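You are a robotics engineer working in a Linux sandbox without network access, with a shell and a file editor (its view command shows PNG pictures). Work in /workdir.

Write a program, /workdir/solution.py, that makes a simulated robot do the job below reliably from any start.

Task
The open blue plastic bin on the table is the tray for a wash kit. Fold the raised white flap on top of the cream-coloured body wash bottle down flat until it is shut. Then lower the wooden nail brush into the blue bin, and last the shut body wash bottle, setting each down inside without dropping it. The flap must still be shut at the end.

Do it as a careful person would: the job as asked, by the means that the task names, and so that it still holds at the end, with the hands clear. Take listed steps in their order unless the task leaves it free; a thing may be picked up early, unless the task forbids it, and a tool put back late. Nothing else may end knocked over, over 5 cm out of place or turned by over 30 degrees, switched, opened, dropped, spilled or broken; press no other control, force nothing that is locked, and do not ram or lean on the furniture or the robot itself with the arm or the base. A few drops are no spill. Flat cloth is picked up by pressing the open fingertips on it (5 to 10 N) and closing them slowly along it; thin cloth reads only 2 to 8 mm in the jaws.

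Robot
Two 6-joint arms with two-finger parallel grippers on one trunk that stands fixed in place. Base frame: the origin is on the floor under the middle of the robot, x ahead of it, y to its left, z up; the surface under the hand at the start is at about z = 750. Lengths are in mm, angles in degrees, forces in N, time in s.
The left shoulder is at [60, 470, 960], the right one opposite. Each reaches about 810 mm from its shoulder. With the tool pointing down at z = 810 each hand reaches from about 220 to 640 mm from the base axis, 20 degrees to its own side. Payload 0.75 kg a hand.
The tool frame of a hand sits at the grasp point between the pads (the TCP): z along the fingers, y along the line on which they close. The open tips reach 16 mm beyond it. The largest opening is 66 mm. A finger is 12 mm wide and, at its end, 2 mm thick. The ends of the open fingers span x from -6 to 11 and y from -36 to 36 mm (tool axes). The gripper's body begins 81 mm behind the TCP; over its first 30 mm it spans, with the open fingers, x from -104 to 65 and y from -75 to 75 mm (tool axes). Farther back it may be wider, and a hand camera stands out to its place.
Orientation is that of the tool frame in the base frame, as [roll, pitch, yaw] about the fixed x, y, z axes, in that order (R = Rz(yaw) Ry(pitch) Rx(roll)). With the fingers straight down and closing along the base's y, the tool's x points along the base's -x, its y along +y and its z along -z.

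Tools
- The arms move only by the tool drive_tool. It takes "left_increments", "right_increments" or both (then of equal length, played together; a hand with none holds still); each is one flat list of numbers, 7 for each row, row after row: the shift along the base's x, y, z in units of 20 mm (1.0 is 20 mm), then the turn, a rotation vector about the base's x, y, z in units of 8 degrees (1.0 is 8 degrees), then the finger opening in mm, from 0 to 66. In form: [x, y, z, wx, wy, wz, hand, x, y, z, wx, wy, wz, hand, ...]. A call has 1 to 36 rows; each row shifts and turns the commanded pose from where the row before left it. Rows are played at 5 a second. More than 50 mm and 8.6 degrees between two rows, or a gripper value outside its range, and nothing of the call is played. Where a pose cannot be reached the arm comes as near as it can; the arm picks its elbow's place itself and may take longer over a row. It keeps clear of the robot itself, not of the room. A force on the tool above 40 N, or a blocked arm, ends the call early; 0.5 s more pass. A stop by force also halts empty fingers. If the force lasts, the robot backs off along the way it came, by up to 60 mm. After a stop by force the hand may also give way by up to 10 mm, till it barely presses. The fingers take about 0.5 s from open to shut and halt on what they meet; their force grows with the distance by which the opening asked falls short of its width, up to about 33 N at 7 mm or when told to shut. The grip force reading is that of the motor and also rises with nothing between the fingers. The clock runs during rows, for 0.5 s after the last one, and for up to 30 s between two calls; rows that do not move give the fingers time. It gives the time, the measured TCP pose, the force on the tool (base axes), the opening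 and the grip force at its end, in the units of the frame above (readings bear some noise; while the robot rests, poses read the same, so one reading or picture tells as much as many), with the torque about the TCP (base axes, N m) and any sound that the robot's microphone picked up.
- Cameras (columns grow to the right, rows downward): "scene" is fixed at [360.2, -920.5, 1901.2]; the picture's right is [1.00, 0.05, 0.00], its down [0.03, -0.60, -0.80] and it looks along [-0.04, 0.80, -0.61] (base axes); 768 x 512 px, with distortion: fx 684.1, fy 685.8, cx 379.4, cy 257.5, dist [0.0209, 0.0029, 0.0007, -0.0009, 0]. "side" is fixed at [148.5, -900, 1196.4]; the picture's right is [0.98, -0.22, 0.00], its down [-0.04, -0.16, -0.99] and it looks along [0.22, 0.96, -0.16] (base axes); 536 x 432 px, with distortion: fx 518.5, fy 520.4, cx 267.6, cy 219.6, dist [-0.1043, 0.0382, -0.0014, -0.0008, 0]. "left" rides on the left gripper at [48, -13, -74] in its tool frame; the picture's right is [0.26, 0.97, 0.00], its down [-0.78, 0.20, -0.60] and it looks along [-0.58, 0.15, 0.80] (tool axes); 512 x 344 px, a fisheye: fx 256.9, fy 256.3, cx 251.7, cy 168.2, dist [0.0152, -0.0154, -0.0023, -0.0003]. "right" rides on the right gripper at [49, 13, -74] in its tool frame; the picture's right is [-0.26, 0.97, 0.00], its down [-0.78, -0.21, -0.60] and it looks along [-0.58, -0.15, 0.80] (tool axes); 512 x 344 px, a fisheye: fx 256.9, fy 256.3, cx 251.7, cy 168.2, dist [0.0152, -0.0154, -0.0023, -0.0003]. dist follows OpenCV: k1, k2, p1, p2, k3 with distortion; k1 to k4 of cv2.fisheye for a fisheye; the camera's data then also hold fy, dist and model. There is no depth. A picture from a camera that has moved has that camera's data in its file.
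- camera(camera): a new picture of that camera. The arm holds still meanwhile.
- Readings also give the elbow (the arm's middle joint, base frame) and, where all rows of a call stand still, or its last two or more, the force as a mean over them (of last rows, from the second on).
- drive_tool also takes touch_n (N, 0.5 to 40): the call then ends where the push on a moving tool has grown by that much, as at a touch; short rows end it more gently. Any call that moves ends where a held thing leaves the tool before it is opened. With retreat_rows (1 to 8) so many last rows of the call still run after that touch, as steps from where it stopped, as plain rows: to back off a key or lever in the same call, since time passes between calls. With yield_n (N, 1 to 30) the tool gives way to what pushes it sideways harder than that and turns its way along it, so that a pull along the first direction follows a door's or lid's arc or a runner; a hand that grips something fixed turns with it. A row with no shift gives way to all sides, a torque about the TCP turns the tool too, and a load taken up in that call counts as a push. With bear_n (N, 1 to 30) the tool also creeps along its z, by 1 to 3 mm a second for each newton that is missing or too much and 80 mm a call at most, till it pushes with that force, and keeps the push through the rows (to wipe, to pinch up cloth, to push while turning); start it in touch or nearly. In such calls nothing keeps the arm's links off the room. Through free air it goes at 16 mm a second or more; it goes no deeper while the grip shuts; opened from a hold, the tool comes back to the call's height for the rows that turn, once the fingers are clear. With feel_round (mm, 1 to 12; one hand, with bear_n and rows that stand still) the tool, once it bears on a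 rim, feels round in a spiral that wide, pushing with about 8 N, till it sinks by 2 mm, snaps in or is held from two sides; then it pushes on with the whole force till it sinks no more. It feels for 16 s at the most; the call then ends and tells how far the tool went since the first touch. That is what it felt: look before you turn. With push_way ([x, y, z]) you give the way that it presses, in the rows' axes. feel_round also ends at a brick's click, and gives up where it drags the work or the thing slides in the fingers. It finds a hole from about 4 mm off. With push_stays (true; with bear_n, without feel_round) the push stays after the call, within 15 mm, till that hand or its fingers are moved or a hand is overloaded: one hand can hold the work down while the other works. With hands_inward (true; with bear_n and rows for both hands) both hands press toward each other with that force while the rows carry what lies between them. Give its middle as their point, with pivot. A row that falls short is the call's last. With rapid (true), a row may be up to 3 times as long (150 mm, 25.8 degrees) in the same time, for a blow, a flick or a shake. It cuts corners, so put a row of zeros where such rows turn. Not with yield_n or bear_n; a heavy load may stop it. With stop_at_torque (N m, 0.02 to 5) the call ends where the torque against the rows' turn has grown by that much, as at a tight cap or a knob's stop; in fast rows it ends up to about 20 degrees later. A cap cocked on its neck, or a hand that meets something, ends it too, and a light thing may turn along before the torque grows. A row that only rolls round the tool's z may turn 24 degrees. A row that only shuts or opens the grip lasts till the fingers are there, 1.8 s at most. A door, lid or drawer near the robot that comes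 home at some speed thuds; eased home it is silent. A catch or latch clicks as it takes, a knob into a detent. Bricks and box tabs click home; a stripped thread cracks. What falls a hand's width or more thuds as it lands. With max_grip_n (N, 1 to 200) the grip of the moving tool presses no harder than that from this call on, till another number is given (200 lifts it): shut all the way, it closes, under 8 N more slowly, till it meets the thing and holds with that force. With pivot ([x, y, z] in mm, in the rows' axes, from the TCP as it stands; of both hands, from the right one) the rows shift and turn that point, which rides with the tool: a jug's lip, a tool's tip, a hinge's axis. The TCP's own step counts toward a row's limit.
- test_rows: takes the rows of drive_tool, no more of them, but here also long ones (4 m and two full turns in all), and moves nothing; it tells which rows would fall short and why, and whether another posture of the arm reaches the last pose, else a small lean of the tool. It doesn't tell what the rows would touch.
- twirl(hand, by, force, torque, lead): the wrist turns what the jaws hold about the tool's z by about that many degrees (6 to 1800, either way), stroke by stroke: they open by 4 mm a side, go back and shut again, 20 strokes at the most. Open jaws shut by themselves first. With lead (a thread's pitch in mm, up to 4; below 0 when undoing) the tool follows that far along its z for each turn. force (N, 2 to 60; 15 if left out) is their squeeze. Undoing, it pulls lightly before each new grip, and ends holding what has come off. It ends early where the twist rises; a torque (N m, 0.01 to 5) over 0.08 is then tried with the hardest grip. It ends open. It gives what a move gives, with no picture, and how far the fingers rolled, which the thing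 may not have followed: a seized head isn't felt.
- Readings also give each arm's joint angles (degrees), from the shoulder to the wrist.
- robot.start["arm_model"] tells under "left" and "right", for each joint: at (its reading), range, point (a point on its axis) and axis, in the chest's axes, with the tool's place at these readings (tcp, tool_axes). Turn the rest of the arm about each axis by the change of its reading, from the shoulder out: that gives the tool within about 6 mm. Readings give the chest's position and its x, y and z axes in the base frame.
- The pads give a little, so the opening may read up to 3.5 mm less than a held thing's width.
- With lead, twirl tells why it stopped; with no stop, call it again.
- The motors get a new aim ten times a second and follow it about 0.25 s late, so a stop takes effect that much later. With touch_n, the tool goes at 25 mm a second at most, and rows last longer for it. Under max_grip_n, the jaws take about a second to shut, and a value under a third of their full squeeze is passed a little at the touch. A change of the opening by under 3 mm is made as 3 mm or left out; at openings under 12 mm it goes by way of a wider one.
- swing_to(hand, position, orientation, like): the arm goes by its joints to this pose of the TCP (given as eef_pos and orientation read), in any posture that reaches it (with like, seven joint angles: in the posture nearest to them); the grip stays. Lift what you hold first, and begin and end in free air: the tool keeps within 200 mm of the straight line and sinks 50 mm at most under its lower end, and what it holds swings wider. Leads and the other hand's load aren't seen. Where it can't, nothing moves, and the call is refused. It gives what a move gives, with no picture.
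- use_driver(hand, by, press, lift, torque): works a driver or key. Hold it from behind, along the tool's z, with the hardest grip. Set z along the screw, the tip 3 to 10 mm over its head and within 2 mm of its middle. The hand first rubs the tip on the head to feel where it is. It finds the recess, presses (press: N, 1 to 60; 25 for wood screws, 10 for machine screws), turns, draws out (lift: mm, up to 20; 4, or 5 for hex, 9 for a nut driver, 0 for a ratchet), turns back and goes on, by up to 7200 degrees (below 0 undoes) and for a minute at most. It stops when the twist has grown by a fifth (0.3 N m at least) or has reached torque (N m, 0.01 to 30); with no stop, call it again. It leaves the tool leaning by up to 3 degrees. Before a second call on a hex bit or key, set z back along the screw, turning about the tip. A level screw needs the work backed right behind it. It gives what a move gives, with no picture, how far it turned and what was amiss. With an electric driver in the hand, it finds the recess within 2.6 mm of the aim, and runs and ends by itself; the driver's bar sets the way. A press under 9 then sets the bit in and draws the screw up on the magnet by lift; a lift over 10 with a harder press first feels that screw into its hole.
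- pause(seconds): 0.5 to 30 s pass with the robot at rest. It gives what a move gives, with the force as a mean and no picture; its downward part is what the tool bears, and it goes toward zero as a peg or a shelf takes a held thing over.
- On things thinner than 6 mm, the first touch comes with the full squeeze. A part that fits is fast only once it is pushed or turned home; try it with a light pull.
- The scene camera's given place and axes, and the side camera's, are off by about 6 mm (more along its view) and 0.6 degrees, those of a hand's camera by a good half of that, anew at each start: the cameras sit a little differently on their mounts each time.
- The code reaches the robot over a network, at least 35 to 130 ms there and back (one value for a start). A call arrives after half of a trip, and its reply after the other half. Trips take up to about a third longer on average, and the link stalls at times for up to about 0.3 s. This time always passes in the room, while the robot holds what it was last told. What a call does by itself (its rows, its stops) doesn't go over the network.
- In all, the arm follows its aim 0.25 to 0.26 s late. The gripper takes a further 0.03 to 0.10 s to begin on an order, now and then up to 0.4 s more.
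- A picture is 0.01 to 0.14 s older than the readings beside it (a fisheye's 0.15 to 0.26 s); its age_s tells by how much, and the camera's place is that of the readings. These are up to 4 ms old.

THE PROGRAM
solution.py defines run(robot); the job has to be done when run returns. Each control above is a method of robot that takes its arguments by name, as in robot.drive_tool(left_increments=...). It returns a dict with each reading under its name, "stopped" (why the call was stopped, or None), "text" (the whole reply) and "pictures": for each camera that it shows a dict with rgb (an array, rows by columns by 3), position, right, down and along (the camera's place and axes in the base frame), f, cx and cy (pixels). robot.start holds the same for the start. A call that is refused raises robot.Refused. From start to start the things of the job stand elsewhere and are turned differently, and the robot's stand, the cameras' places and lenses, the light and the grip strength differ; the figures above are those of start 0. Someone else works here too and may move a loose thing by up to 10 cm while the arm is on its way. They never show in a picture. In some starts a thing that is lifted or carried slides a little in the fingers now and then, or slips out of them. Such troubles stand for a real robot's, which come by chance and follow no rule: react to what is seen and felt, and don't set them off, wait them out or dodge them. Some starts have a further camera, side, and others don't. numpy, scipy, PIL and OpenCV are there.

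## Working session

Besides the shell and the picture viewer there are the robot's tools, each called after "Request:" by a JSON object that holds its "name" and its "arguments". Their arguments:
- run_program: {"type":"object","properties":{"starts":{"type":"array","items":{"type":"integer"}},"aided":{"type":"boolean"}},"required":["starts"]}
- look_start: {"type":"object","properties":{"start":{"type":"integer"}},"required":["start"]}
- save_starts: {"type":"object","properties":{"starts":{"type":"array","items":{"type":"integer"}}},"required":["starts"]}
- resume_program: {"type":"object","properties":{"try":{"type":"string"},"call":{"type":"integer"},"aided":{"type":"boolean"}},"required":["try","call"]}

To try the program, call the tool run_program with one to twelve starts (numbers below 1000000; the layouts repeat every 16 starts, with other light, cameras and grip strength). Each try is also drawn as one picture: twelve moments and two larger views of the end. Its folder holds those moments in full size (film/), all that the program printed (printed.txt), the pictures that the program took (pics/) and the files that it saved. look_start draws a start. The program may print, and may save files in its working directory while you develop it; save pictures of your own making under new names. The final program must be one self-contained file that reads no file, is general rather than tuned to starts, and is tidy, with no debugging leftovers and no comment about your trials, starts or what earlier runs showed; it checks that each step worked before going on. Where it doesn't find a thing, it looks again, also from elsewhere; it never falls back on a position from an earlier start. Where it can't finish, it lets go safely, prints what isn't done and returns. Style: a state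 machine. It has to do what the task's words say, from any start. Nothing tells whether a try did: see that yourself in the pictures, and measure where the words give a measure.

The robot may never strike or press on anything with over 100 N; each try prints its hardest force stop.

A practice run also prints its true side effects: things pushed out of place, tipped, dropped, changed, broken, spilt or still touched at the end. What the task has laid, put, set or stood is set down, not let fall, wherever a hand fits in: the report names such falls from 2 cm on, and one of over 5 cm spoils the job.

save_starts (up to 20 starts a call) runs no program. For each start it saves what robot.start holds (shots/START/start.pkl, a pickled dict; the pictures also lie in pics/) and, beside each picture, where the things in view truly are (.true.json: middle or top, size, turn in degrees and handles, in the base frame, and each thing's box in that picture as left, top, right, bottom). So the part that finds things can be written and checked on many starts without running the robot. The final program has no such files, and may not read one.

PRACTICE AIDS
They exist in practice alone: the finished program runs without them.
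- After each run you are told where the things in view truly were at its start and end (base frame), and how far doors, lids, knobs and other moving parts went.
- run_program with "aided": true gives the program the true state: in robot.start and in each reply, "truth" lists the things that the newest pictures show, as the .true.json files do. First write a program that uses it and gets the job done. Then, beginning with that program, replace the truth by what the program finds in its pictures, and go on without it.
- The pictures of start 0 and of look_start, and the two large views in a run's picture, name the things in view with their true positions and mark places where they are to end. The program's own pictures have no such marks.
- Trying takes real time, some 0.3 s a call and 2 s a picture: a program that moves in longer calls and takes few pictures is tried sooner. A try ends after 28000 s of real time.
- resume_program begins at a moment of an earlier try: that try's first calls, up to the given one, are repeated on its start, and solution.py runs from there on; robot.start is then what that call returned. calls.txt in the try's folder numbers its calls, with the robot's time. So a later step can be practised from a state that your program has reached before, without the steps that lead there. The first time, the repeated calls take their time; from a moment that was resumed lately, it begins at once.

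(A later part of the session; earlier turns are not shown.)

```bash
cd /workdir; ls; ls dev; wc -l dev/*.py; cat dev/p1_geom.py dev/p2_models.py
```

```text
dev
pics
runs
shots
solution.py
start0
X.pkl
__pycache__
an1.py
an2.py
calib.py
calib2.py
crop.py
data.py
kin0.py
lib.py
mont.py
old_p2.py
old_p3.py
ov0.py
ov1.py
ov2.py
p1_geom.py
p2_models.py
p3_fit.py
t1.py
xlib.py
   28 dev/an1.py
   20 dev/an2.py
   52 dev/calib.py
   37 dev/calib2.py
   13 dev/crop.py
   20 dev/data.py
   48 dev/kin0.py
   11 dev/lib.py
   10 dev/mont.py
   73 dev/old_p2.py
  120 dev/old_p3.py
   19 dev/ov0.py
   34 dev/ov1.py
   23 dev/ov2.py
   80 dev/p1_geom.py
  110 dev/p2_models.py
  239 dev/p3_fit.py
   25 dev/t1.py
   30 dev/xlib.py
  992 total
from dataclasses import dataclass, replace

import cv2
import numpy as np
from scipy.spatial.transform import Rotation

UP = np.array([0.0, 0.0, 1.0])


def unit(v):
    v = np.asarray(v, float)
    return v / np.maximum(np.linalg.norm(v, axis=-1, keepdims=True), 1e-9)


def turn(rotvec):
    """Rotation matrix of a rotation vector in degrees."""
    return Rotation.from_rotvec(np.asarray(rotvec, float), degrees=True).as_matrix()


def turn_of(matrix):
    """Rotation vector, in degrees, of a rotation matrix."""
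    return Rotation.from_matrix(matrix).as_rotvec(degrees=True)


def spin(yaw):
    c, s = np.cos(np.radians(yaw)), np.sin(np.radians(yaw))
    return np.array([[c, -s, 0.0], [s, c, 0.0], [0.0, 0.0, 1.0]])


def wrap(angle, period=360.0):
    return (angle + period / 2) % period - period / 2


class Camera:
    """Lens model and pose of one picture; axes holds right, down and along as columns."""

    def __init__(self, picture):
        self.position = np.array(picture["position"], float)
        axes = np.column_stack([picture["right"], picture["down"], picture["along"]])
        self.axes = Rotation.from_matrix(axes).as_matrix()
        self.focal = np.array([picture["f"], picture.get("fy", picture["f"])], float)
        self.centre = np.array([picture["cx"], picture["cy"]], float)
        self.dist = np.zeros(5)
        given = np.array(picture.get("dist", []), float)
        self.dist[:len(given)] = given
        self.fisheye = picture.get("model") == "fisheye"

    def project(self, points):
        """Pixels of base-frame points; points outside the lens's field land far off."""
        p = (np.asarray(points, float) - self.position) @ self.axes
        k = self.dist
        if self.fisheye:
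            r = np.maximum(np.hypot(p[..., 0], p[..., 1]), 1e-9)
            t = np.minimum(np.arctan2(r, p[..., 2]), 1.6)
            s = t * t
            q = p[..., :2] * (t * (1 + s * (k[0] + s * (k[1] + s * (k[2] + s * k[3])))) / r)[..., None]
        else:
            q = p[..., :2] / np.maximum(p[..., 2:], 1.0)
            x, y = q[..., 0], q[..., 1]
            s = np.minimum(x * x + y * y, 1.5)
            g = 1 + s * (k[0] + s * (k[1] + s * k[4]))
            q = np.stack([x * g + 2 * k[2] * x * y + k[3] * (s + 2 * x * x),
                          y * g + 2 * k[3] * x * y + k[2] * (s + 2 * y * y)], -1)
        return np.clip(q * self.focal + self.centre, -4000, 4000)

    def rays(self, pixels):
        """Unit directions, in the base frame, through the given pixels."""
        pixels = np.asarray(pixels, float).reshape(-1, 1, 2)
        matrix = np.array([[self.focal[0], 0, self.centre[0]], [0, self.focal[1], self.centre[1]], [0, 0, 1]])
        if self.fisheye:
            q = cv2.fisheye.undistortPoints(pixels, matrix, self.dist[:4])
        else:
            q = cv2.undistortPoints(pixels, matrix, self.dist)
        q = q.reshape(-1, 2)
        return unit(np.column_stack([q, np.ones(len(q))]) @ self.axes.T)

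    def on_level(self, pixels, z):
        """Where the rays through the pixels meet the level plane at height z."""
        rays = self.rays(pixels)
        return self.position + rays * ((z - self.position[2]) / np.minimum(rays[:, 2], -1e-3))[:, None]


# ---------------------------------------------------------------- shapes of the things

TABLE_Z = 750.0

# Height, half width and half thickness of the bottle's body. The hinge lies on its +y side.
BOTTLE_PROFILE = [(0, 31, 18), (4, 34, 21), (24, 34.5, 21.3), (63, 30.8, 19.8), (95, 34, 21.4),
                  (120, 33.8, 21), (135, 26.7, 18.5), (157, 16.5, 16.5)]
CAP_RADIUS, CAP_BOTTOM, CAP_TOP, FLAP_TOP = 19.2, 157.0, 175.0, 185.5
HINGE = np.array([0.0, 19.0, 177.0])
BRUSH_HALF_LENGTH, BRUSH_HALF_WIDTH, WOOD_BOTTOM, BRUSH_HEIGHT = 47.2, 17.8, 14.0, 34.0
# The bin's length runs along its y; the cut-out end is at -y.
BIN_HALF_WIDTH, BIN_HALF_LENGTH, BIN_HEIGHT, BIN_LOW_END, BIN_LIP, BIN_FLOOR = 74.4, 117.2, 125.0, 66.0, 12.0, 4.0


def oval(half_x, half_y, z, power=2.0, count=28):
    t = np.linspace(0, 2 * np.pi, count, endpoint=False)
    c, s = np.cos(t), np.sin(t)
    return np.column_stack([half_x * np.sign(c) * np.abs(c) ** (2 / power),
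                            half_y * np.sign(s) * np.abs(s) ** (2 / power), np.full(count, float(z))])


def rounded_rectangle(half_x, half_y, radius, z):
    return np.array([[sx * (half_x - radius + radius * np.cos(t)), sy * (half_y - radius + radius * np.sin(t)), z]
                     for sx in (-1, 1) for sy in (-1, 1) for t in np.linspace(0, np.pi / 2, 5)])


def block(xs, ys, zs):
    return np.array([[x, y, z] for x in xs for y in ys for z in zs], float)


def swing_flap(points, angle):
    """Points of the shut flap, in the bottle's frame, once it stands open by the angle."""
    return (np.asarray(points, float) - HINGE) @ turn([-angle, 0, 0]).T + HINGE


def bottle_parts(flap):
    """Convex pieces of the bottle; the flap is the last one."""
    rings = [oval(a, b, z, 2.0 if a == b else 2.6) for z, a, b in BOTTLE_PROFILE]
    parts = [np.vstack(pair) for pair in zip(rings, rings[1:])]
    parts.append(np.vstack([oval(CAP_RADIUS, CAP_RADIUS, z) for z in (CAP_BOTTOM, CAP_TOP)]))
    lid = np.vstack([oval(CAP_RADIUS, CAP_RADIUS, z) for z in (CAP_TOP + 1, FLAP_TOP)])
    return parts + [swing_flap(lid, flap)]


def brush_parts():
    """The brush's wooden block; its dark bristles hardly show."""
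    levels = ((2, WOOD_BOTTOM), (0, WOOD_BOTTOM + 2), (0, BRUSH_HEIGHT - 4.4), (1.3, BRUSH_HEIGHT - 1.3),
              (4.4, BRUSH_HEIGHT))
    return [np.vstack([rounded_rectangle(BRUSH_HALF_LENGTH - inset, BRUSH_HALF_WIDTH - inset, 12 - inset, z)
                       for inset, z in levels])]


def bin_parts():
    """Convex pieces whose union has the bin's silhouette."""
    def ring(z):
        taper = 3.6 * (1 - z / BIN_HEIGHT)
        return rounded_rectangle(BIN_HALF_WIDTH - taper, BIN_HALF_LENGTH - taper, 3, z)

    shell = np.vstack([ring(0), ring(BIN_HEIGHT)])
    walls = [shell[shell[:, 1] > 0], shell[shell[:, 0] > 0], shell[shell[:, 0] < 0]]
    lips = [block((side * (BIN_HALF_WIDTH - BIN_LIP), side * (BIN_HALF_WIDTH - 3)),
                  (1 - BIN_HALF_LENGTH, 4 - BIN_HALF_LENGTH), (BIN_LOW_END, BIN_HEIGHT)) for side in (-1, 1)]
    return [np.vstack([ring(0), ring(BIN_LOW_END)])] + walls + lips


RIGID_PARTS = {"brush": brush_parts(), "bin": bin_parts()}

# How a thing may rest: the turn from its own frame, and then the shift that lays it on its support.
RESTS = {
    "upright": (np.eye(3), np.zeros(3)),
    "lying": (turn([90, 0, 0]), np.array([0.0, 80.0, 21.3])),
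    "on its back": (turn([180, 0, 0]), np.array([0.0, 0.0, BRUSH_HEIGHT])),
    "on its side": (turn([90, 0, 0]), np.array([0.0, (WOOD_BOTTOM + BRUSH_HEIGHT) / 2, BRUSH_HALF_WIDTH])),
}


@dataclass
class Thing:
    """A thing resting at foot, the point of its support under its middle."""
    name: str
    foot: np.ndarray
    yaw: float = 0.0
    rest: str = "upright"
    flap: float = 0.0

    def to_base(self, points):
        """Points given in the thing's own frame, in the base frame."""
        rotation, shift = RESTS[self.rest]
        return (np.asarray(points, float) @ rotation.T + shift) @ spin(self.yaw).T + self.foot

    def to_own(self, points):
        rotation, shift = RESTS[self.rest]
        return ((np.asarray(points, float) - self.foot) @ spin(self.yaw) - shift) @ rotation

    def parts(self):
        own = bottle_parts(self.flap) if self.name == "bottle" else RIGID_PARTS[self.name]
        return [self.to_base(part) for part in own]


def finger_hulls(opening):
    """The two fingers as convex point sets in the tool frame."""
    hulls = []
    for side in (-1, 1):
        slices = [block(xs, (side * (opening / 2 + inner), side * (opening / 2 + outer)), (z,))
                  for z, xs, inner, outer in ((16, (-4, 8), 0, 3), (-45, (-24, 27), 3, 27),
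                                              (-60, (-29, 31), 5, 28), (-78, (-22, 22), 7, 28))]
        hulls.append(np.vstack(slices))
    return hulls
```

```bash
cd /workdir/dev; cat p3_fit.py; cat lib.py data.py t1.py
```

```text
# ---------------------------------------------------------------- fitting shapes to pictures

def ramp(value, zero, one):
    return np.clip((value - zero) / (one - zero), 0.0, 1.0)


def colour_match(image, name):
    """How well each pixel's colour suits the named thing, from 0 to 1."""
    logs = np.log(image + 8)
    red, blue, light = logs[..., 0] - logs[..., 1], logs[..., 2] - logs[..., 1], image[..., 1]
    if name == "bin":
        return ramp(blue, 0.18, 0.38) * ramp(red, -0.05, -0.2)
    if name == "brush":
        return ramp(red, -0.04, 0.03) * ramp(red, 0.45, 0.33) * ramp(blue, -0.1, -0.22) * ramp(light, 50, 100)
    white = ramp(red, -0.3, -0.17) * ramp(red, 0.19, 0.09) * ramp(blue, -0.42, -0.28) * ramp(blue, 0.3, 0.16)
    cream = ramp(blue - red, 0.16, 0.02)
    return white * (0.5 + 0.5 * cream) * ramp(light, 35, 85)


def sample(image, pixels):
    """Interpolated values of an image at a 2-D array of pixel positions."""
    pixels = pixels.astype(np.float32)
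    return cv2.remap(image, pixels[..., 0], pixels[..., 1], cv2.INTER_LINEAR, borderMode=cv2.BORDER_CONSTANT)


def outline(parts, eye, count):
    """Points on the silhouette of a union of convex parts, their outward directions and parts."""
    ahead = unit(np.mean([unit(part - eye).mean(0) for part in parts], 0))
    across = unit(np.cross(ahead, np.eye(3)[np.argmin(np.abs(ahead))]))
    frame = np.column_stack([across, np.cross(ahead, across), ahead])

    def flat(points):
        local = unit(points - eye) @ frame
        return local[:, :2] / np.maximum(local[:, 2:], 0.05)

    loops = []
    for part in parts:
        loop = part[cv2.convexHull((flat(part) * 1000).astype(np.float32), returnPoints=False)[:, 0]]
        loop = np.vstack([loop, loop[:1]])
        loops.append((loop, flat(loop), np.linalg.norm(np.diff(unit(loop - eye), axis=0), axis=1)))
    rays = unit(np.vstack(parts) - eye)
    step = 2.8 * np.linalg.norm(np.ptp(rays, axis=0)) / count
    points, normals = [], []
    for loop, _, lengths in loops:
        ends = np.r_[0, np.cumsum(lengths)]
        along = np.arange(step / 2, ends[-1], step)
        k = np.searchsorted(ends, along) - 1
        edge = loop[k + 1] - loop[k]
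        here = loop[k] + edge * ((along - ends[k]) / lengths[k])[:, None]
        points.append(here)
        normals.append(unit(np.cross(edge, here - eye)))
    owners = np.repeat(np.arange(len(parts)), [len(p) for p in points])
    points, normals = np.vstack(points), np.vstack(normals)
    beyond = flat(points + 0.3 * normals)
    keep = np.ones(len(points), bool)
    for _, corners, _ in loops:
        edge = np.diff(corners, axis=0)
        gap = beyond[:, None] - corners[:-1]
        keep &= (edge[:, 0] * gap[..., 1] - edge[:, 1] * gap[..., 0] < 0).any(1)
    return points[keep], normals[keep], owners[keep]


class View(Camera):
    """A picture with its camera. For a hand's camera, tool is that hand's pose as read."""

    def __init__(self, picture, tool=None, opening=0.0):
        super().__init__(picture)
        self.image = cv2.GaussianBlur(np.asarray(picture["rgb"], np.float32), (0, 0), 0.8)
        self.clear = np.ones(self.image.shape[:2], np.float32)
        self.clear[:2] = self.clear[-2:] = self.clear[:, :2] = self.clear[:, -2:] = 0
        self.tool = tool
        self.pivot = self.position if tool is None else tool[0]
        self.matches = {}
        if self.fisheye:
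            rows, columns = np.indices(self.clear.shape)
            self.clear[np.hypot(columns - self.centre[0], rows - self.centre[1]) > 1.02 * self.focal[0]] = 0
        if tool is not None:
            self.hide([hull @ tool[1].T + tool[0] for hull in finger_hulls(opening)], 4)

    def silhouette(self, parts):
        mask = np.zeros(self.clear.shape, np.uint8)
        for part in parts:
            cv2.fillConvexPoly(mask, cv2.convexHull(np.round(self.project(part)).astype(np.int32)), 1)
        return mask

    def hide(self, parts, margin):
        """Mark the pixels covered by these parts as telling nothing."""
        grown = cv2.dilate(self.silhouette(parts), np.ones((2 * margin + 1,) * 2, np.uint8))
        self.clear[grown > 0] = 0

    def match(self, name):
        if name not in self.matches:
            self.matches[name] = colour_match(self.image, name).astype(np.float32)
        return self.matches[name]

    def edges(self, name, pixels, normals, reach):
        """Offset along each normal to the likeliest border of the thing, its evidence, and whether it is in view."""
        offsets = np.arange(-reach - 5, reach + 6.0)
        lines = pixels[:, None] + offsets[:, None] * normals[:, None]
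        sideways = normals[:, None, ::-1] * [1, -1]
        colours = sum(sample(self.image, lines + k * sideways) for k in (-1, 0, 1)) / 3
        match, clear = sample(self.match(name), lines), sample(self.clear, lines)

        def at(array, shift):
            return array[:, 5 + shift:len(offsets) - 5 + shift]

        def step(shift):
            return np.linalg.norm(at(colours, shift - 1) - at(colours, shift + 1), axis=-1)

        before, strength, after = step(-1), step(0), step(1)
        inside = np.maximum(at(match, -2), (at(match, -3) + at(match, -5)) / 2)
        outside = (at(match, 3) + at(match, 4)) / 2
        evidence = (strength >= before) * (strength > after) * strength / (strength + 18)
        evidence = evidence * (0.1 + 0.9 * inside) * (1 - 0.4 * outside) * (at(clear, -3) * at(clear, 3) > 0.9)
        offsets = offsets[5:-5]
        best = np.argmax(evidence / (1 + (offsets / reach) ** 2), axis=1)
        pick = np.arange(len(best)), best
        fraction = 0.5 * (after - before)[pick] / np.maximum((2 * strength - before - after)[pick], 1e-3)
        seen = clear[:, reach + 2] * clear[:, reach + 8] > 0.9
        return offsets[best] + np.clip(fraction, -0.5, 0.5), evidence[pick] * seen, seen


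@dataclass
class Fit:
    """A thing as found in one view. The camera truly is turned by lean about its pivot and higher by rise."""
    thing: Thing
    lean: np.ndarray
    rise: float = 0.0
    score: float = 0.0
    shown: float = 0.0


def as_read(view, fit, points):
    """True points, moved to where the camera's given pose has to look for them."""
    return (points - view.pivot - fit.rise * UP) @ turn(fit.lean) + view.pivot


def trace(view, fit, reach):
    """The thing's expected outline in the view, with the borders found beside it."""
    parts = [as_read(view, fit, part) for part in fit.thing.parts()]
    points, outward, owners = outline(parts, view.position, 150)
    pixels = view.project(points)
    normals = unit(view.project(points + 0.5 * outward) - pixels)
    return (points, pixels, normals, owners == len(parts) - 1) + view.edges(fit.thing.name, pixels, normals, reach)


def refine(view, fit, reaches, usual_lean, usual_flap):
    """Draw the outline onto the picture's borders by moving the thing and correcting the camera."""
    lean_spread = 0.3 if view.tool is None else 2.0
    flap_spread = 12.0 if fit.thing.name == "bottle" and fit.thing.rest == "upright" else 0.01
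    # Unknowns: x, y, yaw, flap, the camera's lean about x and y, its rise, and glare that widens the outline.
    stiffness = 1 / np.array([100, 100, 60, flap_spread, lean_spread, lean_spread, 4.0, 0.3]) ** 2
    glare, degree = 0.0, np.pi / 180
    for reach in reaches:
        thing = fit.thing
        points, pixels, normals, on_flap, offsets, evidence, _ = trace(view, fit, reach)
        x_axis, y_axis = np.eye(3)[:2]
        motions = [x_axis, y_axis, degree * np.cross(UP, points - as_read(view, fit, thing.foot)),
                   degree * on_flap[:, None] * np.cross(points - as_read(view, fit, thing.to_base(HINGE)),
                                                        spin(thing.yaw)[:, 0]),
                   degree * np.cross(points - view.pivot, x_axis), degree * np.cross(points - view.pivot, y_axis), -UP]
        slopes = [((view.project(points + 0.1 * motion) - pixels) * normals).sum(1) * 10 for motion in motions]
        jacobian = np.column_stack(slopes + [np.ones(len(points))])
        strain = np.array([0, 0, 0, thing.flap - usual_flap, *(fit.lean - usual_lean)[:2], fit.rise, glare])
        change = np.zeros(8)
        for _ in range(4):
            misfit = (offsets - glare - jacobian @ change) / (0.4 * reach)
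            weighted = jacobian.T * (evidence / (1 + misfit ** 2) ** 2 / (1 + (reach / 3) ** 2))
            change = np.linalg.solve(weighted @ jacobian + np.diag(stiffness),
                                     weighted @ (offsets - glare) - stiffness * strain)
        glare += change[7]
        moved = replace(thing, foot=thing.foot + [*change[:2], 0], yaw=wrap(thing.yaw + change[2]),
                        flap=float(np.clip(thing.flap + change[3], 0, 150)))
        fit = Fit(moved, fit.lean + [*change[4:6], 0], fit.rise + change[6])
    points, pixels, _, _, offsets, evidence, seen = trace(view, fit, 3)
    fit.shown = float(seen.mean())
    agreement = (evidence * np.exp(-0.4 * (offsets - glare) ** 2)).sum() / max(seen.sum(), 0.5 * len(seen))
    inside = view.silhouette([as_read(view, fit, part) for part in fit.thing.parts()]) * view.clear > 0
    fit.score = float(agreement * ramp(view.match(fit.thing.name)[inside].mean(), 0.15, 0.55)) if inside.any() else 0.0
    return fit


def likely_places(view, model, lean, middle, half_size, count):
    """Places in a square round middle where the model would cover pixels of its colour, and little more."""
    cell, margin = 4.0, 40
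    inner, outer = [], []
    for part in replace(model, foot=np.zeros(3), yaw=0.0).parts():
        centre = part.mean(0)
        spokes = (part - centre)[::max(1, len(part) // (8 if model.name == "bottle" else 24)) | 1]
        inner += [centre + spokes * 0.85, centre + spokes * 0.4]
        outer += [centre + spokes + gap * unit(spokes * [1, 1, 0]) for gap in (12, 30)]
    probes = np.vstack(inner + outer)
    weights = np.repeat([1.0, -0.5 if model.name == "bin" else -0.85], len(probes) // 2) * 2 / len(probes)
    levels = np.round(probes[:, 2] / 8).astype(int)
    size = int(2 * half_size / cell)
    axis = (np.arange(size + 2 * margin) - margin) * cell - half_size
    grid = np.stack(np.meshgrid(middle[0] + axis, middle[1] + axis, [model.foot[2]], indexing="ij"), -1)[:, :, 0]
    support = view.match(model.name) * view.clear
    maps = {level: sample(support, view.project(as_read(view, Fit(model, lean), grid + 8 * level * UP)))
            for level in set(levels)}
    yaws = np.arange(0, 180 if model.name == "brush" else 360, 15)
    scores = np.zeros((len(yaws), size, size), np.float32)
    for score, yaw in zip(scores, yaws):
        cells = np.round((probes @ spin(yaw).T)[:, :2] / cell).astype(int) + margin
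        for (i, j), level, weight in zip(cells, levels, weights.tolist()):
            score += weight * maps[level][i:i + size, j:j + size]
    grid = grid[margin:-margin, margin:-margin]
    best, places = scores.max(0) * in_work_area(grid), []
    floor = max(0.3 * best.max(), 0.05)
    while len(places) < count and best.max() > floor:
        i, j = np.unravel_index(np.argmax(best), best.shape)
        best[max(i - 10, 0):i + 11, max(j - 10, 0):j + 11] = 0
        places.append(replace(model, foot=grid[i, j], yaw=float(yaws[np.argmax(scores[:, i, j])])))
    return places


def in_work_area(points):
    """Whether points lie in front of the robot and about within an arm's reach."""
    return (points[..., 0] > 120) & (np.hypot(points[..., 0] - 60, np.abs(points[..., 1]) - 470) < 900)


def find(view, models, middle, half_size, lean=np.zeros(3)):
    """The best fit of any of the models in a square round middle, or None."""
    rough = (7, 6, 4, 3) if view.tool is None else (14, 10, 7, 5, 4)
    fits = [refine(view, Fit(place, lean), rough, lean, model.flap) for model in models
            for place in likely_places(view, model, lean, middle, half_size, 10 if half_size > 200 else 3)]
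    fits.sort(key=lambda fit: -fit.score)
    for fit in fits[:2]:
        thing = fit.thing
        if thing.rest == "upright" and thing.name != "brush":
            flap = min((model.flap for model in models), key=lambda angle: abs(angle - thing.flap))
            for extra in range(0, 360, 45 if thing.name == "bottle" else 30):
                turned = replace(thing, yaw=thing.yaw + extra, flap=flap)
                fits.append(refine(view, Fit(turned, lean), (2 * rough[0],) + rough, lean, flap))
    fits.sort(key=lambda fit: -fit.score)
    polished = [refine(view, fit, (5, 4, 3, 3, 2, 2), lean, fit.thing.flap) for fit in fits[:4]]
    return max(polished, key=lambda fit: fit.score, default=None)
import glob as _g
exec(''.join(open(f).read() for f in sorted(_g.glob('/workdir/dev/p[1-5]_*.py'))))
from data import *; from xlib import pose; from mont import mont
np.set_printoptions(suppress=True,precision=1,linewidth=200)
NM={'bin':'bottle bin','brush':'nail brush','bottle':'body wash bottle'}
def draw(v,fits,s=1.0):
    im=cv2.resize((v.image[...,::-1]*(0.6+0.4*v.clear[...,None])).astype(np.uint8),None,fx=s,fy=s)
    for f in fits:
        if f:
            for a in trace(v,f,3)[1]: cv2.circle(im,tuple(int(c) for c in (a+.5)*s),0 if s<1.4 else 1,(0,0,255),-1)
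    return im
import pickle,json,glob,os
def fixed(ids=None):
    for i in ids or sorted(int(d) for d in os.listdir('/workdir/shots')):
        s=pickle.load(open(f'/workdir/shots/{i}/start.pkl','rb'))
        for cam in('scene','side'):
            if cam in s['pictures']:
                T={t['name']:t for t in json.load(open(f'/workdir/shots/{i}/pics/000_{cam}.true.json'))['things']}
                yield f'{i}{cam}',s['pictures'][cam],T,s
def hand(pat='006*'):
    for f in sorted(glob.glob(f'/workdir/runs/{pat}/log.pkl')):
        D=pickle.load(open(f,'rb'))
        for k,(h,nm,r) in enumerate(D['pics']):
            if h in('left','right'):
                import numpy as np
                cp=r['pictures'][h]['position']; 
                def dd(L):
                    from xlib import pose
                    p,R=pose(L[2],h); return np.linalg.norm(R.T@(cp-p)-[48,-13 if h=='left' else 13,-74])
                r={**min(D['log'][h],key=dd)[2],**r}
                yield f.split('/')[-2][9:]+h[0]+str(k),r['pictures'][h],{t['name']:t for t in r['truth']},r,h,nm
from lib import *
import time,sys
from multiprocessing import Pool
def one(a):
    n,p,T,s=a; v=View(p); o=[]
    for name in NM:
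        t0=time.time(); m=Thing(name,np.array([0,0,750.]),flap=110 if name=='bottle' else 0)
        f=find(v,[m],[450,0],700); t=T[NM[name]]
        o.append((n,name,*( [*(f.thing.foot[:2]-t['centre'][:2]),wrap(f.thing.yaw-t['yaw'],360 if name=='bin' else 180),f.score,f.shown,f.thing.flap] if f else [999,999,0,0,0,0]),time.time()-t0))
    return o
if __name__=='__main__':
    cv2.setNumThreads(1)
    R=[x for o in Pool(2).map(one,list(fixed())) for x in o]
    bad=[]
    for name in NM:
        A=np.array([r[2:] for r in R if r[1]==name]); ok=(np.hypot(A[:,0],A[:,1])<45)&(abs(A[:,2])<20)
        print(name,ok.sum(),len(A),'sd',A[ok,:3].std(0),'max',abs(A[ok,:3]).max(0),'score*100',np.percentile(A[ok,3],[0,5,20,50,100])*100,'t',A[:,-1].mean())
        for r,k in zip([r for r in R if r[1]==name],ok):
            if not k: print('   ',r[0],np.array(r[2:5]),round(r[5],2),round(r[6],2),round(r[7])); bad.append(r[:2])
    ims=[]
    F={n:(p,T) for n,p,T,s in fixed()}
    for n,name in bad:
        p,T=F[n]; l,t,r,b=T[NM[name]].get('box',[0,0,100,100]); H=max(b-t,r-l)*1.6+20; cx,cy=(l+r)/2,(t+b)/2; s=200/H
        im=cv2.warpAffine(p['rgb'][...,::-1],np.array([[s,0,100-s*cx],[0,s,100-s*cy]]),(200,200),flags=cv2.INTER_CUBIC); cv2.putText(im,n+' '+name,(2,12),0,.45,(0,255,0)); ims.append(im)
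    mont(ims,7,'../pics/m.png')
```

```bash
cd /workdir/dev; cat xlib.py kin0.py; cat ../solution.py; cat mont.py
```

```text
import numpy as np, pickle, os, sys
from scipy.spatial.transform import Rotation as Rot
np.set_printoptions(suppress=True,linewidth=200)
def pose(r,h):
    return np.array(r[h+'_eef_pos']), Rot.from_euler('xyz',r[h+'_orientation'],degrees=True).as_matrix()
def Rz(a): return Rot.from_euler('z',a,degrees=True).as_matrix()
def Ry(a): return Rot.from_euler('y',a,degrees=True).as_matrix()
def toolR(yaw,pitch=0):
    return Rz(yaw)@Ry(-pitch)@np.diag([-1.,1,-1])
def TT(r): return {t['name']:t for t in r['truth']}
class A:
    def __init__(s,robot,h):
        s.robot=robot;s.h=h;s.cp,s.cR=pose(robot.start,h);s.g=66;s.quiet=False
    def go(s,p=None,R=None,g=None,hold=1,step=30,**kw):
        p=s.cp if p is None else np.array(p,float); R=s.cR if R is None else R
        if g is not None: s.g=g
        d=p-s.cp; w=Rot.from_matrix(R@s.cR.T).as_rotvec(degrees=True)
        n=int(max(1,np.ceil(np.linalg.norm(d)/step),np.ceil(np.linalg.norm(w)/7)))
        rows=[*(d/n/20),*(w/n/8),s.g]*n+[0,0,0,0,0,0,s.g]*hold
        h=s.h
        r=s.robot.drive_tool(**{h+'_increments':[float(x) for x in rows]},**kw)
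        s.cp,s.cR=p,R; s.r=r
        mp,mR=pose(r,h)
        if not s.quiet: print('t',r['time'],'cmd',p.round(1),'err',(mp-p).round(1),Rot.from_matrix(mR@R.T).as_rotvec(degrees=True).round(1),r[h+'_wrist_force'],r[h+'_gripper_width'],r['stopped'],extra(r))
        return r
def extra(r):
    return [l for l in r['text'].split('\n') if not l.startswith(('time','left','right','chest'))]
def st(r):
    T=TT(r); b=T.get('body wash bottle'); f=T.get('body wash bottle flip lid')
    return (f and f['now'], b and (b['centre'],b['yaw'],b['tilt']))
from p1_geom import *
LIM=np.array([[-175,175],[-104,70],[2,178],[-175,175],[-105,126],[-175,175.]])
def Ry(a):
    c,s=np.cos(np.radians(a)),np.sin(np.radians(a)); return np.array([[c,0,s],[0,1,0],[-s,0,c]])
L1,L2,L3,OFF=305.9,300.0,199.7,11.31
def sh(h): return np.array([60,470 if h=='left' else -470,960.])
def qread(r,h):
    q=np.array(r[h+'_joint angles'])[[0,1,3,4,5,6]]
    return q*([-1,1,1,-1,1,-1] if h=='left' else 1)
def fk(h,q):
    A=spin(q[0]); F=A@Ry(q[1]+q[2]); R=F@spin(q[3])@Ry(q[4])@spin(q[5])
    return sh(h)+A@Ry(q[1]+OFF)[:,2]*L1+F[:,2]*L2+R[:,2]*L3,R
def ik(h,p,R,maxr=592):
    w=p-R[:,2]*L3-sh(h); d=np.linalg.norm(w)
    if d>maxr: return None
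    q1=np.degrees(np.arctan2(w[1],w[0])); a=np.degrees(np.arctan2(np.hypot(w[0],w[1]),w[2]))
    b=np.degrees(np.arccos((L1**2+d*d-L2**2)/(2*L1*d))); e=np.degrees(np.arccos((d*d-L1**2-L2**2)/(2*L1*L2)))
    q2=a-b-OFF;q3=e+OFF
    M=(spin(q1)@Ry(q2+q3)).T@R
    q=np.array([q1,q2,q3,np.degrees(np.arctan2(M[1,2],M[0,2])),np.degrees(np.arccos(M[2,2])),np.degrees(np.arctan2(M[2,1],-M[2,0]))])
    if (q<LIM[:,0]+3).any() or (q>LIM[:,1]-3).any(): return None
    return q
def lean(h,p,yaw,t):
    v=unit((np.array(p)-sh(h))*[1,1,0]); return turn(np.cross(v,UP)*t)@spin(yaw)@np.diag([-1.,1,-1])
def az(h,p): d=np.array(p)-sh(h); return np.degrees(np.arctan2(d[1],d[0]))
def hov(h,p,yaw):
    for t in range(0,50,3):
        q=ik(h,np.array(p,float),lean(h,p,yaw,t),580)
        if q is not None: return q
class J:
    def __init__(s,robot,h):
        from xlib import pose
        s.robot=robot;s.h=h;s.p,s.R=pose(robot.start,h);s.q=ik(h,s.p,s.R,605);s.g=66;s.log=[]
    def go(s,q,g=None,hold=1,step=35,**kw):
        if g is not None: s.g=g
        n=1
        while True:
            P=[(s.p,s.R)]+[fk(s.h,s.q+(q-s.q)*k/n) for k in range(1,n+1)]
            rows=[[*((b[0]-a[0])/20),*(turn_of(b[1]@a[1].T)/8),s.g] for a,b in zip(P,P[1:])]
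            A=np.array(rows)
            if np.linalg.norm(A[:,:3],axis=1).max()*20<=step and np.linalg.norm(A[:,3:6],axis=1).max()<=1.05: break
            n+=1
        rows+=[[0,0,0,0,0,0,s.g]]*hold
        for k in range(0,len(rows),36):
            r=s.robot.drive_tool(**{s.h+'_increments':[float(x) for row in rows[k:k+36] for x in row]},**kw)
        s.log.append((s.q.copy(),q.copy(),{k:v for k,v in r.items() if k not in('pictures',)}))
        s.q=q;s.p,s.R=P[-1];s.r=r
        return r
import sys; sys.path.insert(0,'/workdir/dev')
from xlib import *
from kin0 import *
def run(robot):
    T=TT(robot.start); rng=np.random.default_rng(int(robot.start['pictures']['scene']['position'][0]))
    arms={h:J(robot,h) for h in('left','right')}
    pics=[]
    def park(h):
        a=arms[h]
        if a.p[2]<1040: a.go(hov(h,[a.p[0],a.p[1],1040],az(h,a.p)+a.q[5]*-1))
        a.go(hov(h,[300,400 if h=='left' else -400,1120],0))
    park('left');park('right')
    r=robot.camera(camera='scene'); pics.append(('scene','all',r)); T.update(TT(r))
    for nm in('body wash bottle','nail brush','bottle bin'):
        c=np.array(T[nm]['centre']); h=min(arms,key=lambda h:np.linalg.norm(c-sh(h))); a=arms[h]
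        def yawfor(y): return wrap(y-az(h,c),180)+az(h,c)
        y=yawfor(T[nm]['yaw'])
        if nm=='body wash bottle':
            V=[(-40,0,1040,y),(0,0,1010,y),(-30,0,1010,az(h,c)),(-20,0,1040,az(h,c)+rng.uniform(-90,90))]
        elif nm=='nail brush':
            V=[(-30,0,1040,y),(-20,0,900,y),(0,0,840,y),(-20,0,1040,y)]
        else:
            V=[(-60,0,1040,az(h,c)),(-30,0,1000,yawfor(T[nm]['yaw']))]
        for k,(dx,dy,z,yaw) in enumerate(V):
            c=np.array(T[nm]['centre'])
            p=np.array([*c[:2],z])+spin(yaw)@[dx,dy,0]
            if z<1000 and min(np.linalg.norm(p[:2]-T['body wash bottle']['centre'][:2])-170,np.linalg.norm(p[:2]-T['bottle bin']['centre'][:2])-(190 if z<880 else 0))<0: continue
            q=hov(h,p,yaw)
            if q is None: continue
            r=a.go(q)
            if extra(r): print(extra(r))
            r=robot.camera(camera=h); pics.append((h,nm,r)); T.update(TT(r))
        park(h)
    for h,a in arms.items():
        for k in range(25):
            if k%8==0: p=sh(h)+spin(rng.uniform(20,50)*(-1 if h=='left' else 1))@[rng.uniform(300,500),0,70]; y=az(h,p)+rng.uniform(-80,80)
            else: p=p+rng.normal(size=3)*rng.choice([2,5,12])*[1,1,1]; p[2]=max(p[2],1015)
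            a.go(hov(h,p,y))
        park(h)
    pickle.dump(dict(pics=pics,log={h:a.log for h,a in arms.items()}),open('log.pkl','wb'))
    print('\n'*3000)
import sys,cv2,numpy as np
def mont(ims,cols,out,w=None):
    if w: ims=[cv2.resize(i,(w,int(i.shape[0]*w/i.shape[1])),interpolation=cv2.INTER_CUBIC if w>i.shape[1] else cv2.INTER_AREA) for i in ims]
    H=max(i.shape[0] for i in ims);W=max(i.shape[1] for i in ims)
    rows=-(-len(ims)//cols)
    M=np.zeros((rows*H,cols*W,3),np.uint8)
    for k,i in enumerate(ims): M[k//cols*H:k//cols*H+i.shape[0],k%cols*W:k%cols*W+i.shape[1]]=i
    cv2.imwrite(out,M)
if __name__=='__main__':
    mont([cv2.imread(f) for f in sys.argv[3:]],int(sys.argv[1]),'/workdir/pics/m.png',int(sys.argv[2]) or None)
```

```bash
cd /workdir/dev; sed -i 's/cell, margin = 4.0, 40/cell, margin = 4.0, 48/' p3_fit.py; OMP_NUM_THREADS=1 timeout 560 python3 t1.py
```

```text
bin 109 120 sd [8.5 8.8 0.6] max [31.9 28.7  3.2] score*100 [28.7 50.2 57.8 63.9 73.4] t 1.5792330940564474
    6side [ 121.     5.5 -120.4] 0.31 1.0 0
    13side [ -8.3   2.  179.1] 0.63 1.0 0
    14side [ 91.9 -46.  -12.4] 0.27 1.0 0
    23scene [  12.9   22.6 -179.3] 0.39 1.0 0
    37scene [ -1.1  -3.2 180. ] 0.54 1.0 0
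    37side [-191.    26.7  -13.9] 0.35 1.0 0
    39scene [  13.2  -11.4 -179.8] 0.37 1.0 0
    45side [-13.9  -5.6 178.6] 0.65 1.0 0
    53scene [-12.8  -1.9 179.9] 0.68 1.0 0
    54side [179.    0.3 173.3] 0.27 1.0 0
    59side [  5.4  14.2 179.8] 0.52 1.0 0
brush 116 120 sd [10.3 11.1  1.2] max [42.1 39.2  7.7] score*100 [24.6 50.3 64.  74.  87.3] t 0.22853130499521893
    14side [ 53.1 -23.7   0.1] 0.41 1.0 0
    37scene [-307.8    9.9   86.2] 0.41 1.0 0
    39scene [ 47.2 -28.6  -0.3] 0.15 1.0 0
    49scene [28.1 11.9 25.9] 0.38 1.0 0
bottle 108 120 sd [8.9 9.1 2.3] max [28.9 32.3 19.1] score*100 [33.1 51.4 60.5 70.7 86. ] t 1.8361746072769165
    5side [ -69.8 -505.8  -87.5] 0.32 1.0 110
    12scene [  64.2 -418.3   17.2] 0.31 1.0 118
    21side [-116.3 -349.4  -71.9] 0.31 0.93 110
    23scene [ 331.1 -510.3   45.3] 0.41 1.0 102
    28side [-144.3 -257.9  -66.6] 0.24 1.0 136
    37scene [-88.7 462.6  39.2] 0.19 1.0 110
    39scene [-102.3 -557.8   26. ] 0.26 0.95 110
    46side [-120.2 -472.8   55.7] 0.37 1.0 109
    49scene [   1.1 -291.6   61.2] 0.41 1.0 105
    50scene [-21.1 -73.5 -22.4] 0.32 1.0 96
    53side [-197.8 -331.1  -77.9] 0.31 1.0 115
    57side [281.6 344.1  48.2] 0.29 1.0 110
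```

View /workdir/pics/m.png

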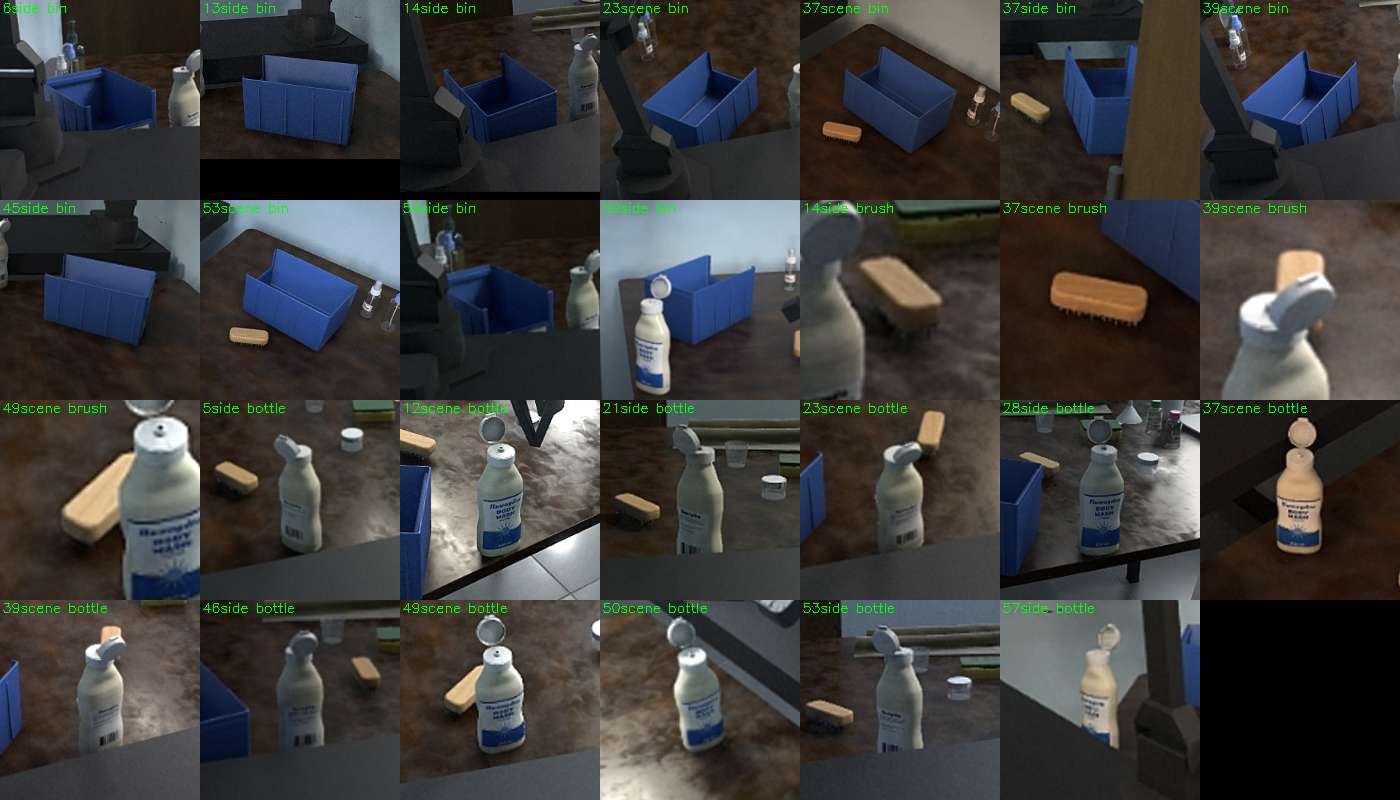

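```bash
cd /workdir; ls runs; cat shots/0/pics/000_scene.true.json | head -c 3000
```

```text
002_start0
003_start14
004_start14
004_start3
005_start14
005_start3
006_start12
006_start2
006_start4
006_start9
{"time_s": 0.0, "things": [{"name": "body wash bottle flip lid", "centre": [301.0, 154.0, 944.0], "handles": [[301.0, 157.0, 965.0]], "moves": "turns", "axis": [-0.99, 0.12, 0.0], "pivot": [299.0, 143.0, 927.0], "now": 110.0, "shut_open": [0.0, 150.0], "box": [370, 296, 389, 316]}, {"name": "nail brush", "centre": [583.0, 261.0, 767.0], "size": [95.0, 36.0, 34.0], "yaw": 105.0, "tilt": 0, "foot_top_z": [750.0, 784.0], "box": [489, 318, 516, 354]}, {"name": "bottle bin", "centre": [318.0, 361.0, 812.0], "size": [150.0, 235.0, 125.0], "yaw": 88.0, "tilt": 0, "foot_top_z": [750.0, 875.0], "handles": [[432.0, 358.0, 815.0]], "box": [339, 249, 442, 331]}, {"name": "body wash bottle", "centre": [297.0, 124.0, 838.0], "size": [68.0, 42.0, 175.0], "yaw": -7.0, "tilt": 0, "foot_top_z": [750.0, 925.0], "box": [361, 316, 393, 387]}, {"name": "kitchen scale tare button", "centre": [504.0, -515.0, 769.0], "handles": [[504.0, -515.0, 771.0]], "moves": "slides", "axis": [0.0, 0.0, -1.0], "now": -0.0, "shut_open": [0.0, 2.0]}, {"name": "bottle cap", "centre": [550.0, -280.0, 831.0], "size": [24.0, 24.0, 16.0], "yaw": -85.0, "tilt": 0, "foot_top_z": [823.0, 839.0]}, {"name": "kitchen scale", "centre": [590.0, -460.0, 759.0], "size": [170.0, 220.0, 18.0], "yaw": -90.0, "tilt": 0, "foot_top_z": [750.0, 768.0]}, {"name": "medium travel bottle", "centre": [550.0, -280.0, 793.0], "size": [36.0, 36.0, 86.0], "yaw": -85.0, "tilt": 0, "foot_top_z": [750.0, 836.0]}, {"name": "bottle cap", "centre": [640.0, -285.0, 831.0], "size": [24.0, 24.0, 16.0], "yaw": -95.0, "tilt": 0, "foot_top_z": [823.0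, 839.0]}, {"name": "medium travel bottle", "centre": [640.0, -285.0, 793.0], "size": [36.0, 36.0, 86.0], "yaw": -95.0, "tilt": 0, "foot_top_z": [750.0, 836.0]}, {"name": "white spray button", "centre": [649.0, 496.0, 859.0], "handles": [[649.0, 496.0, 864.0]], "moves": "slides", "axis": [0.0, 0.0, -1.0], "now": -0.0, "shut_open": [0.0, 5.0], "box": [522, 243, 528, 250]}, {"name": "mixing cup", "centre": [735.0, -395.0, 800.0], "size": [74.0, 72.0, 100.0], "yaw": 0.0, "tilt": 0, "foot_top_z": [750.0, 850.0]}, {"name": "spray top", "centre": [649.0, 496.0, 803.0], "size": [24.0, 24.0, 93.0], "yaw": -25.0, "tilt": 0, "foot_top_z": [756.0, 850.0], "box": [519, 248, 528, 278]}]}
```

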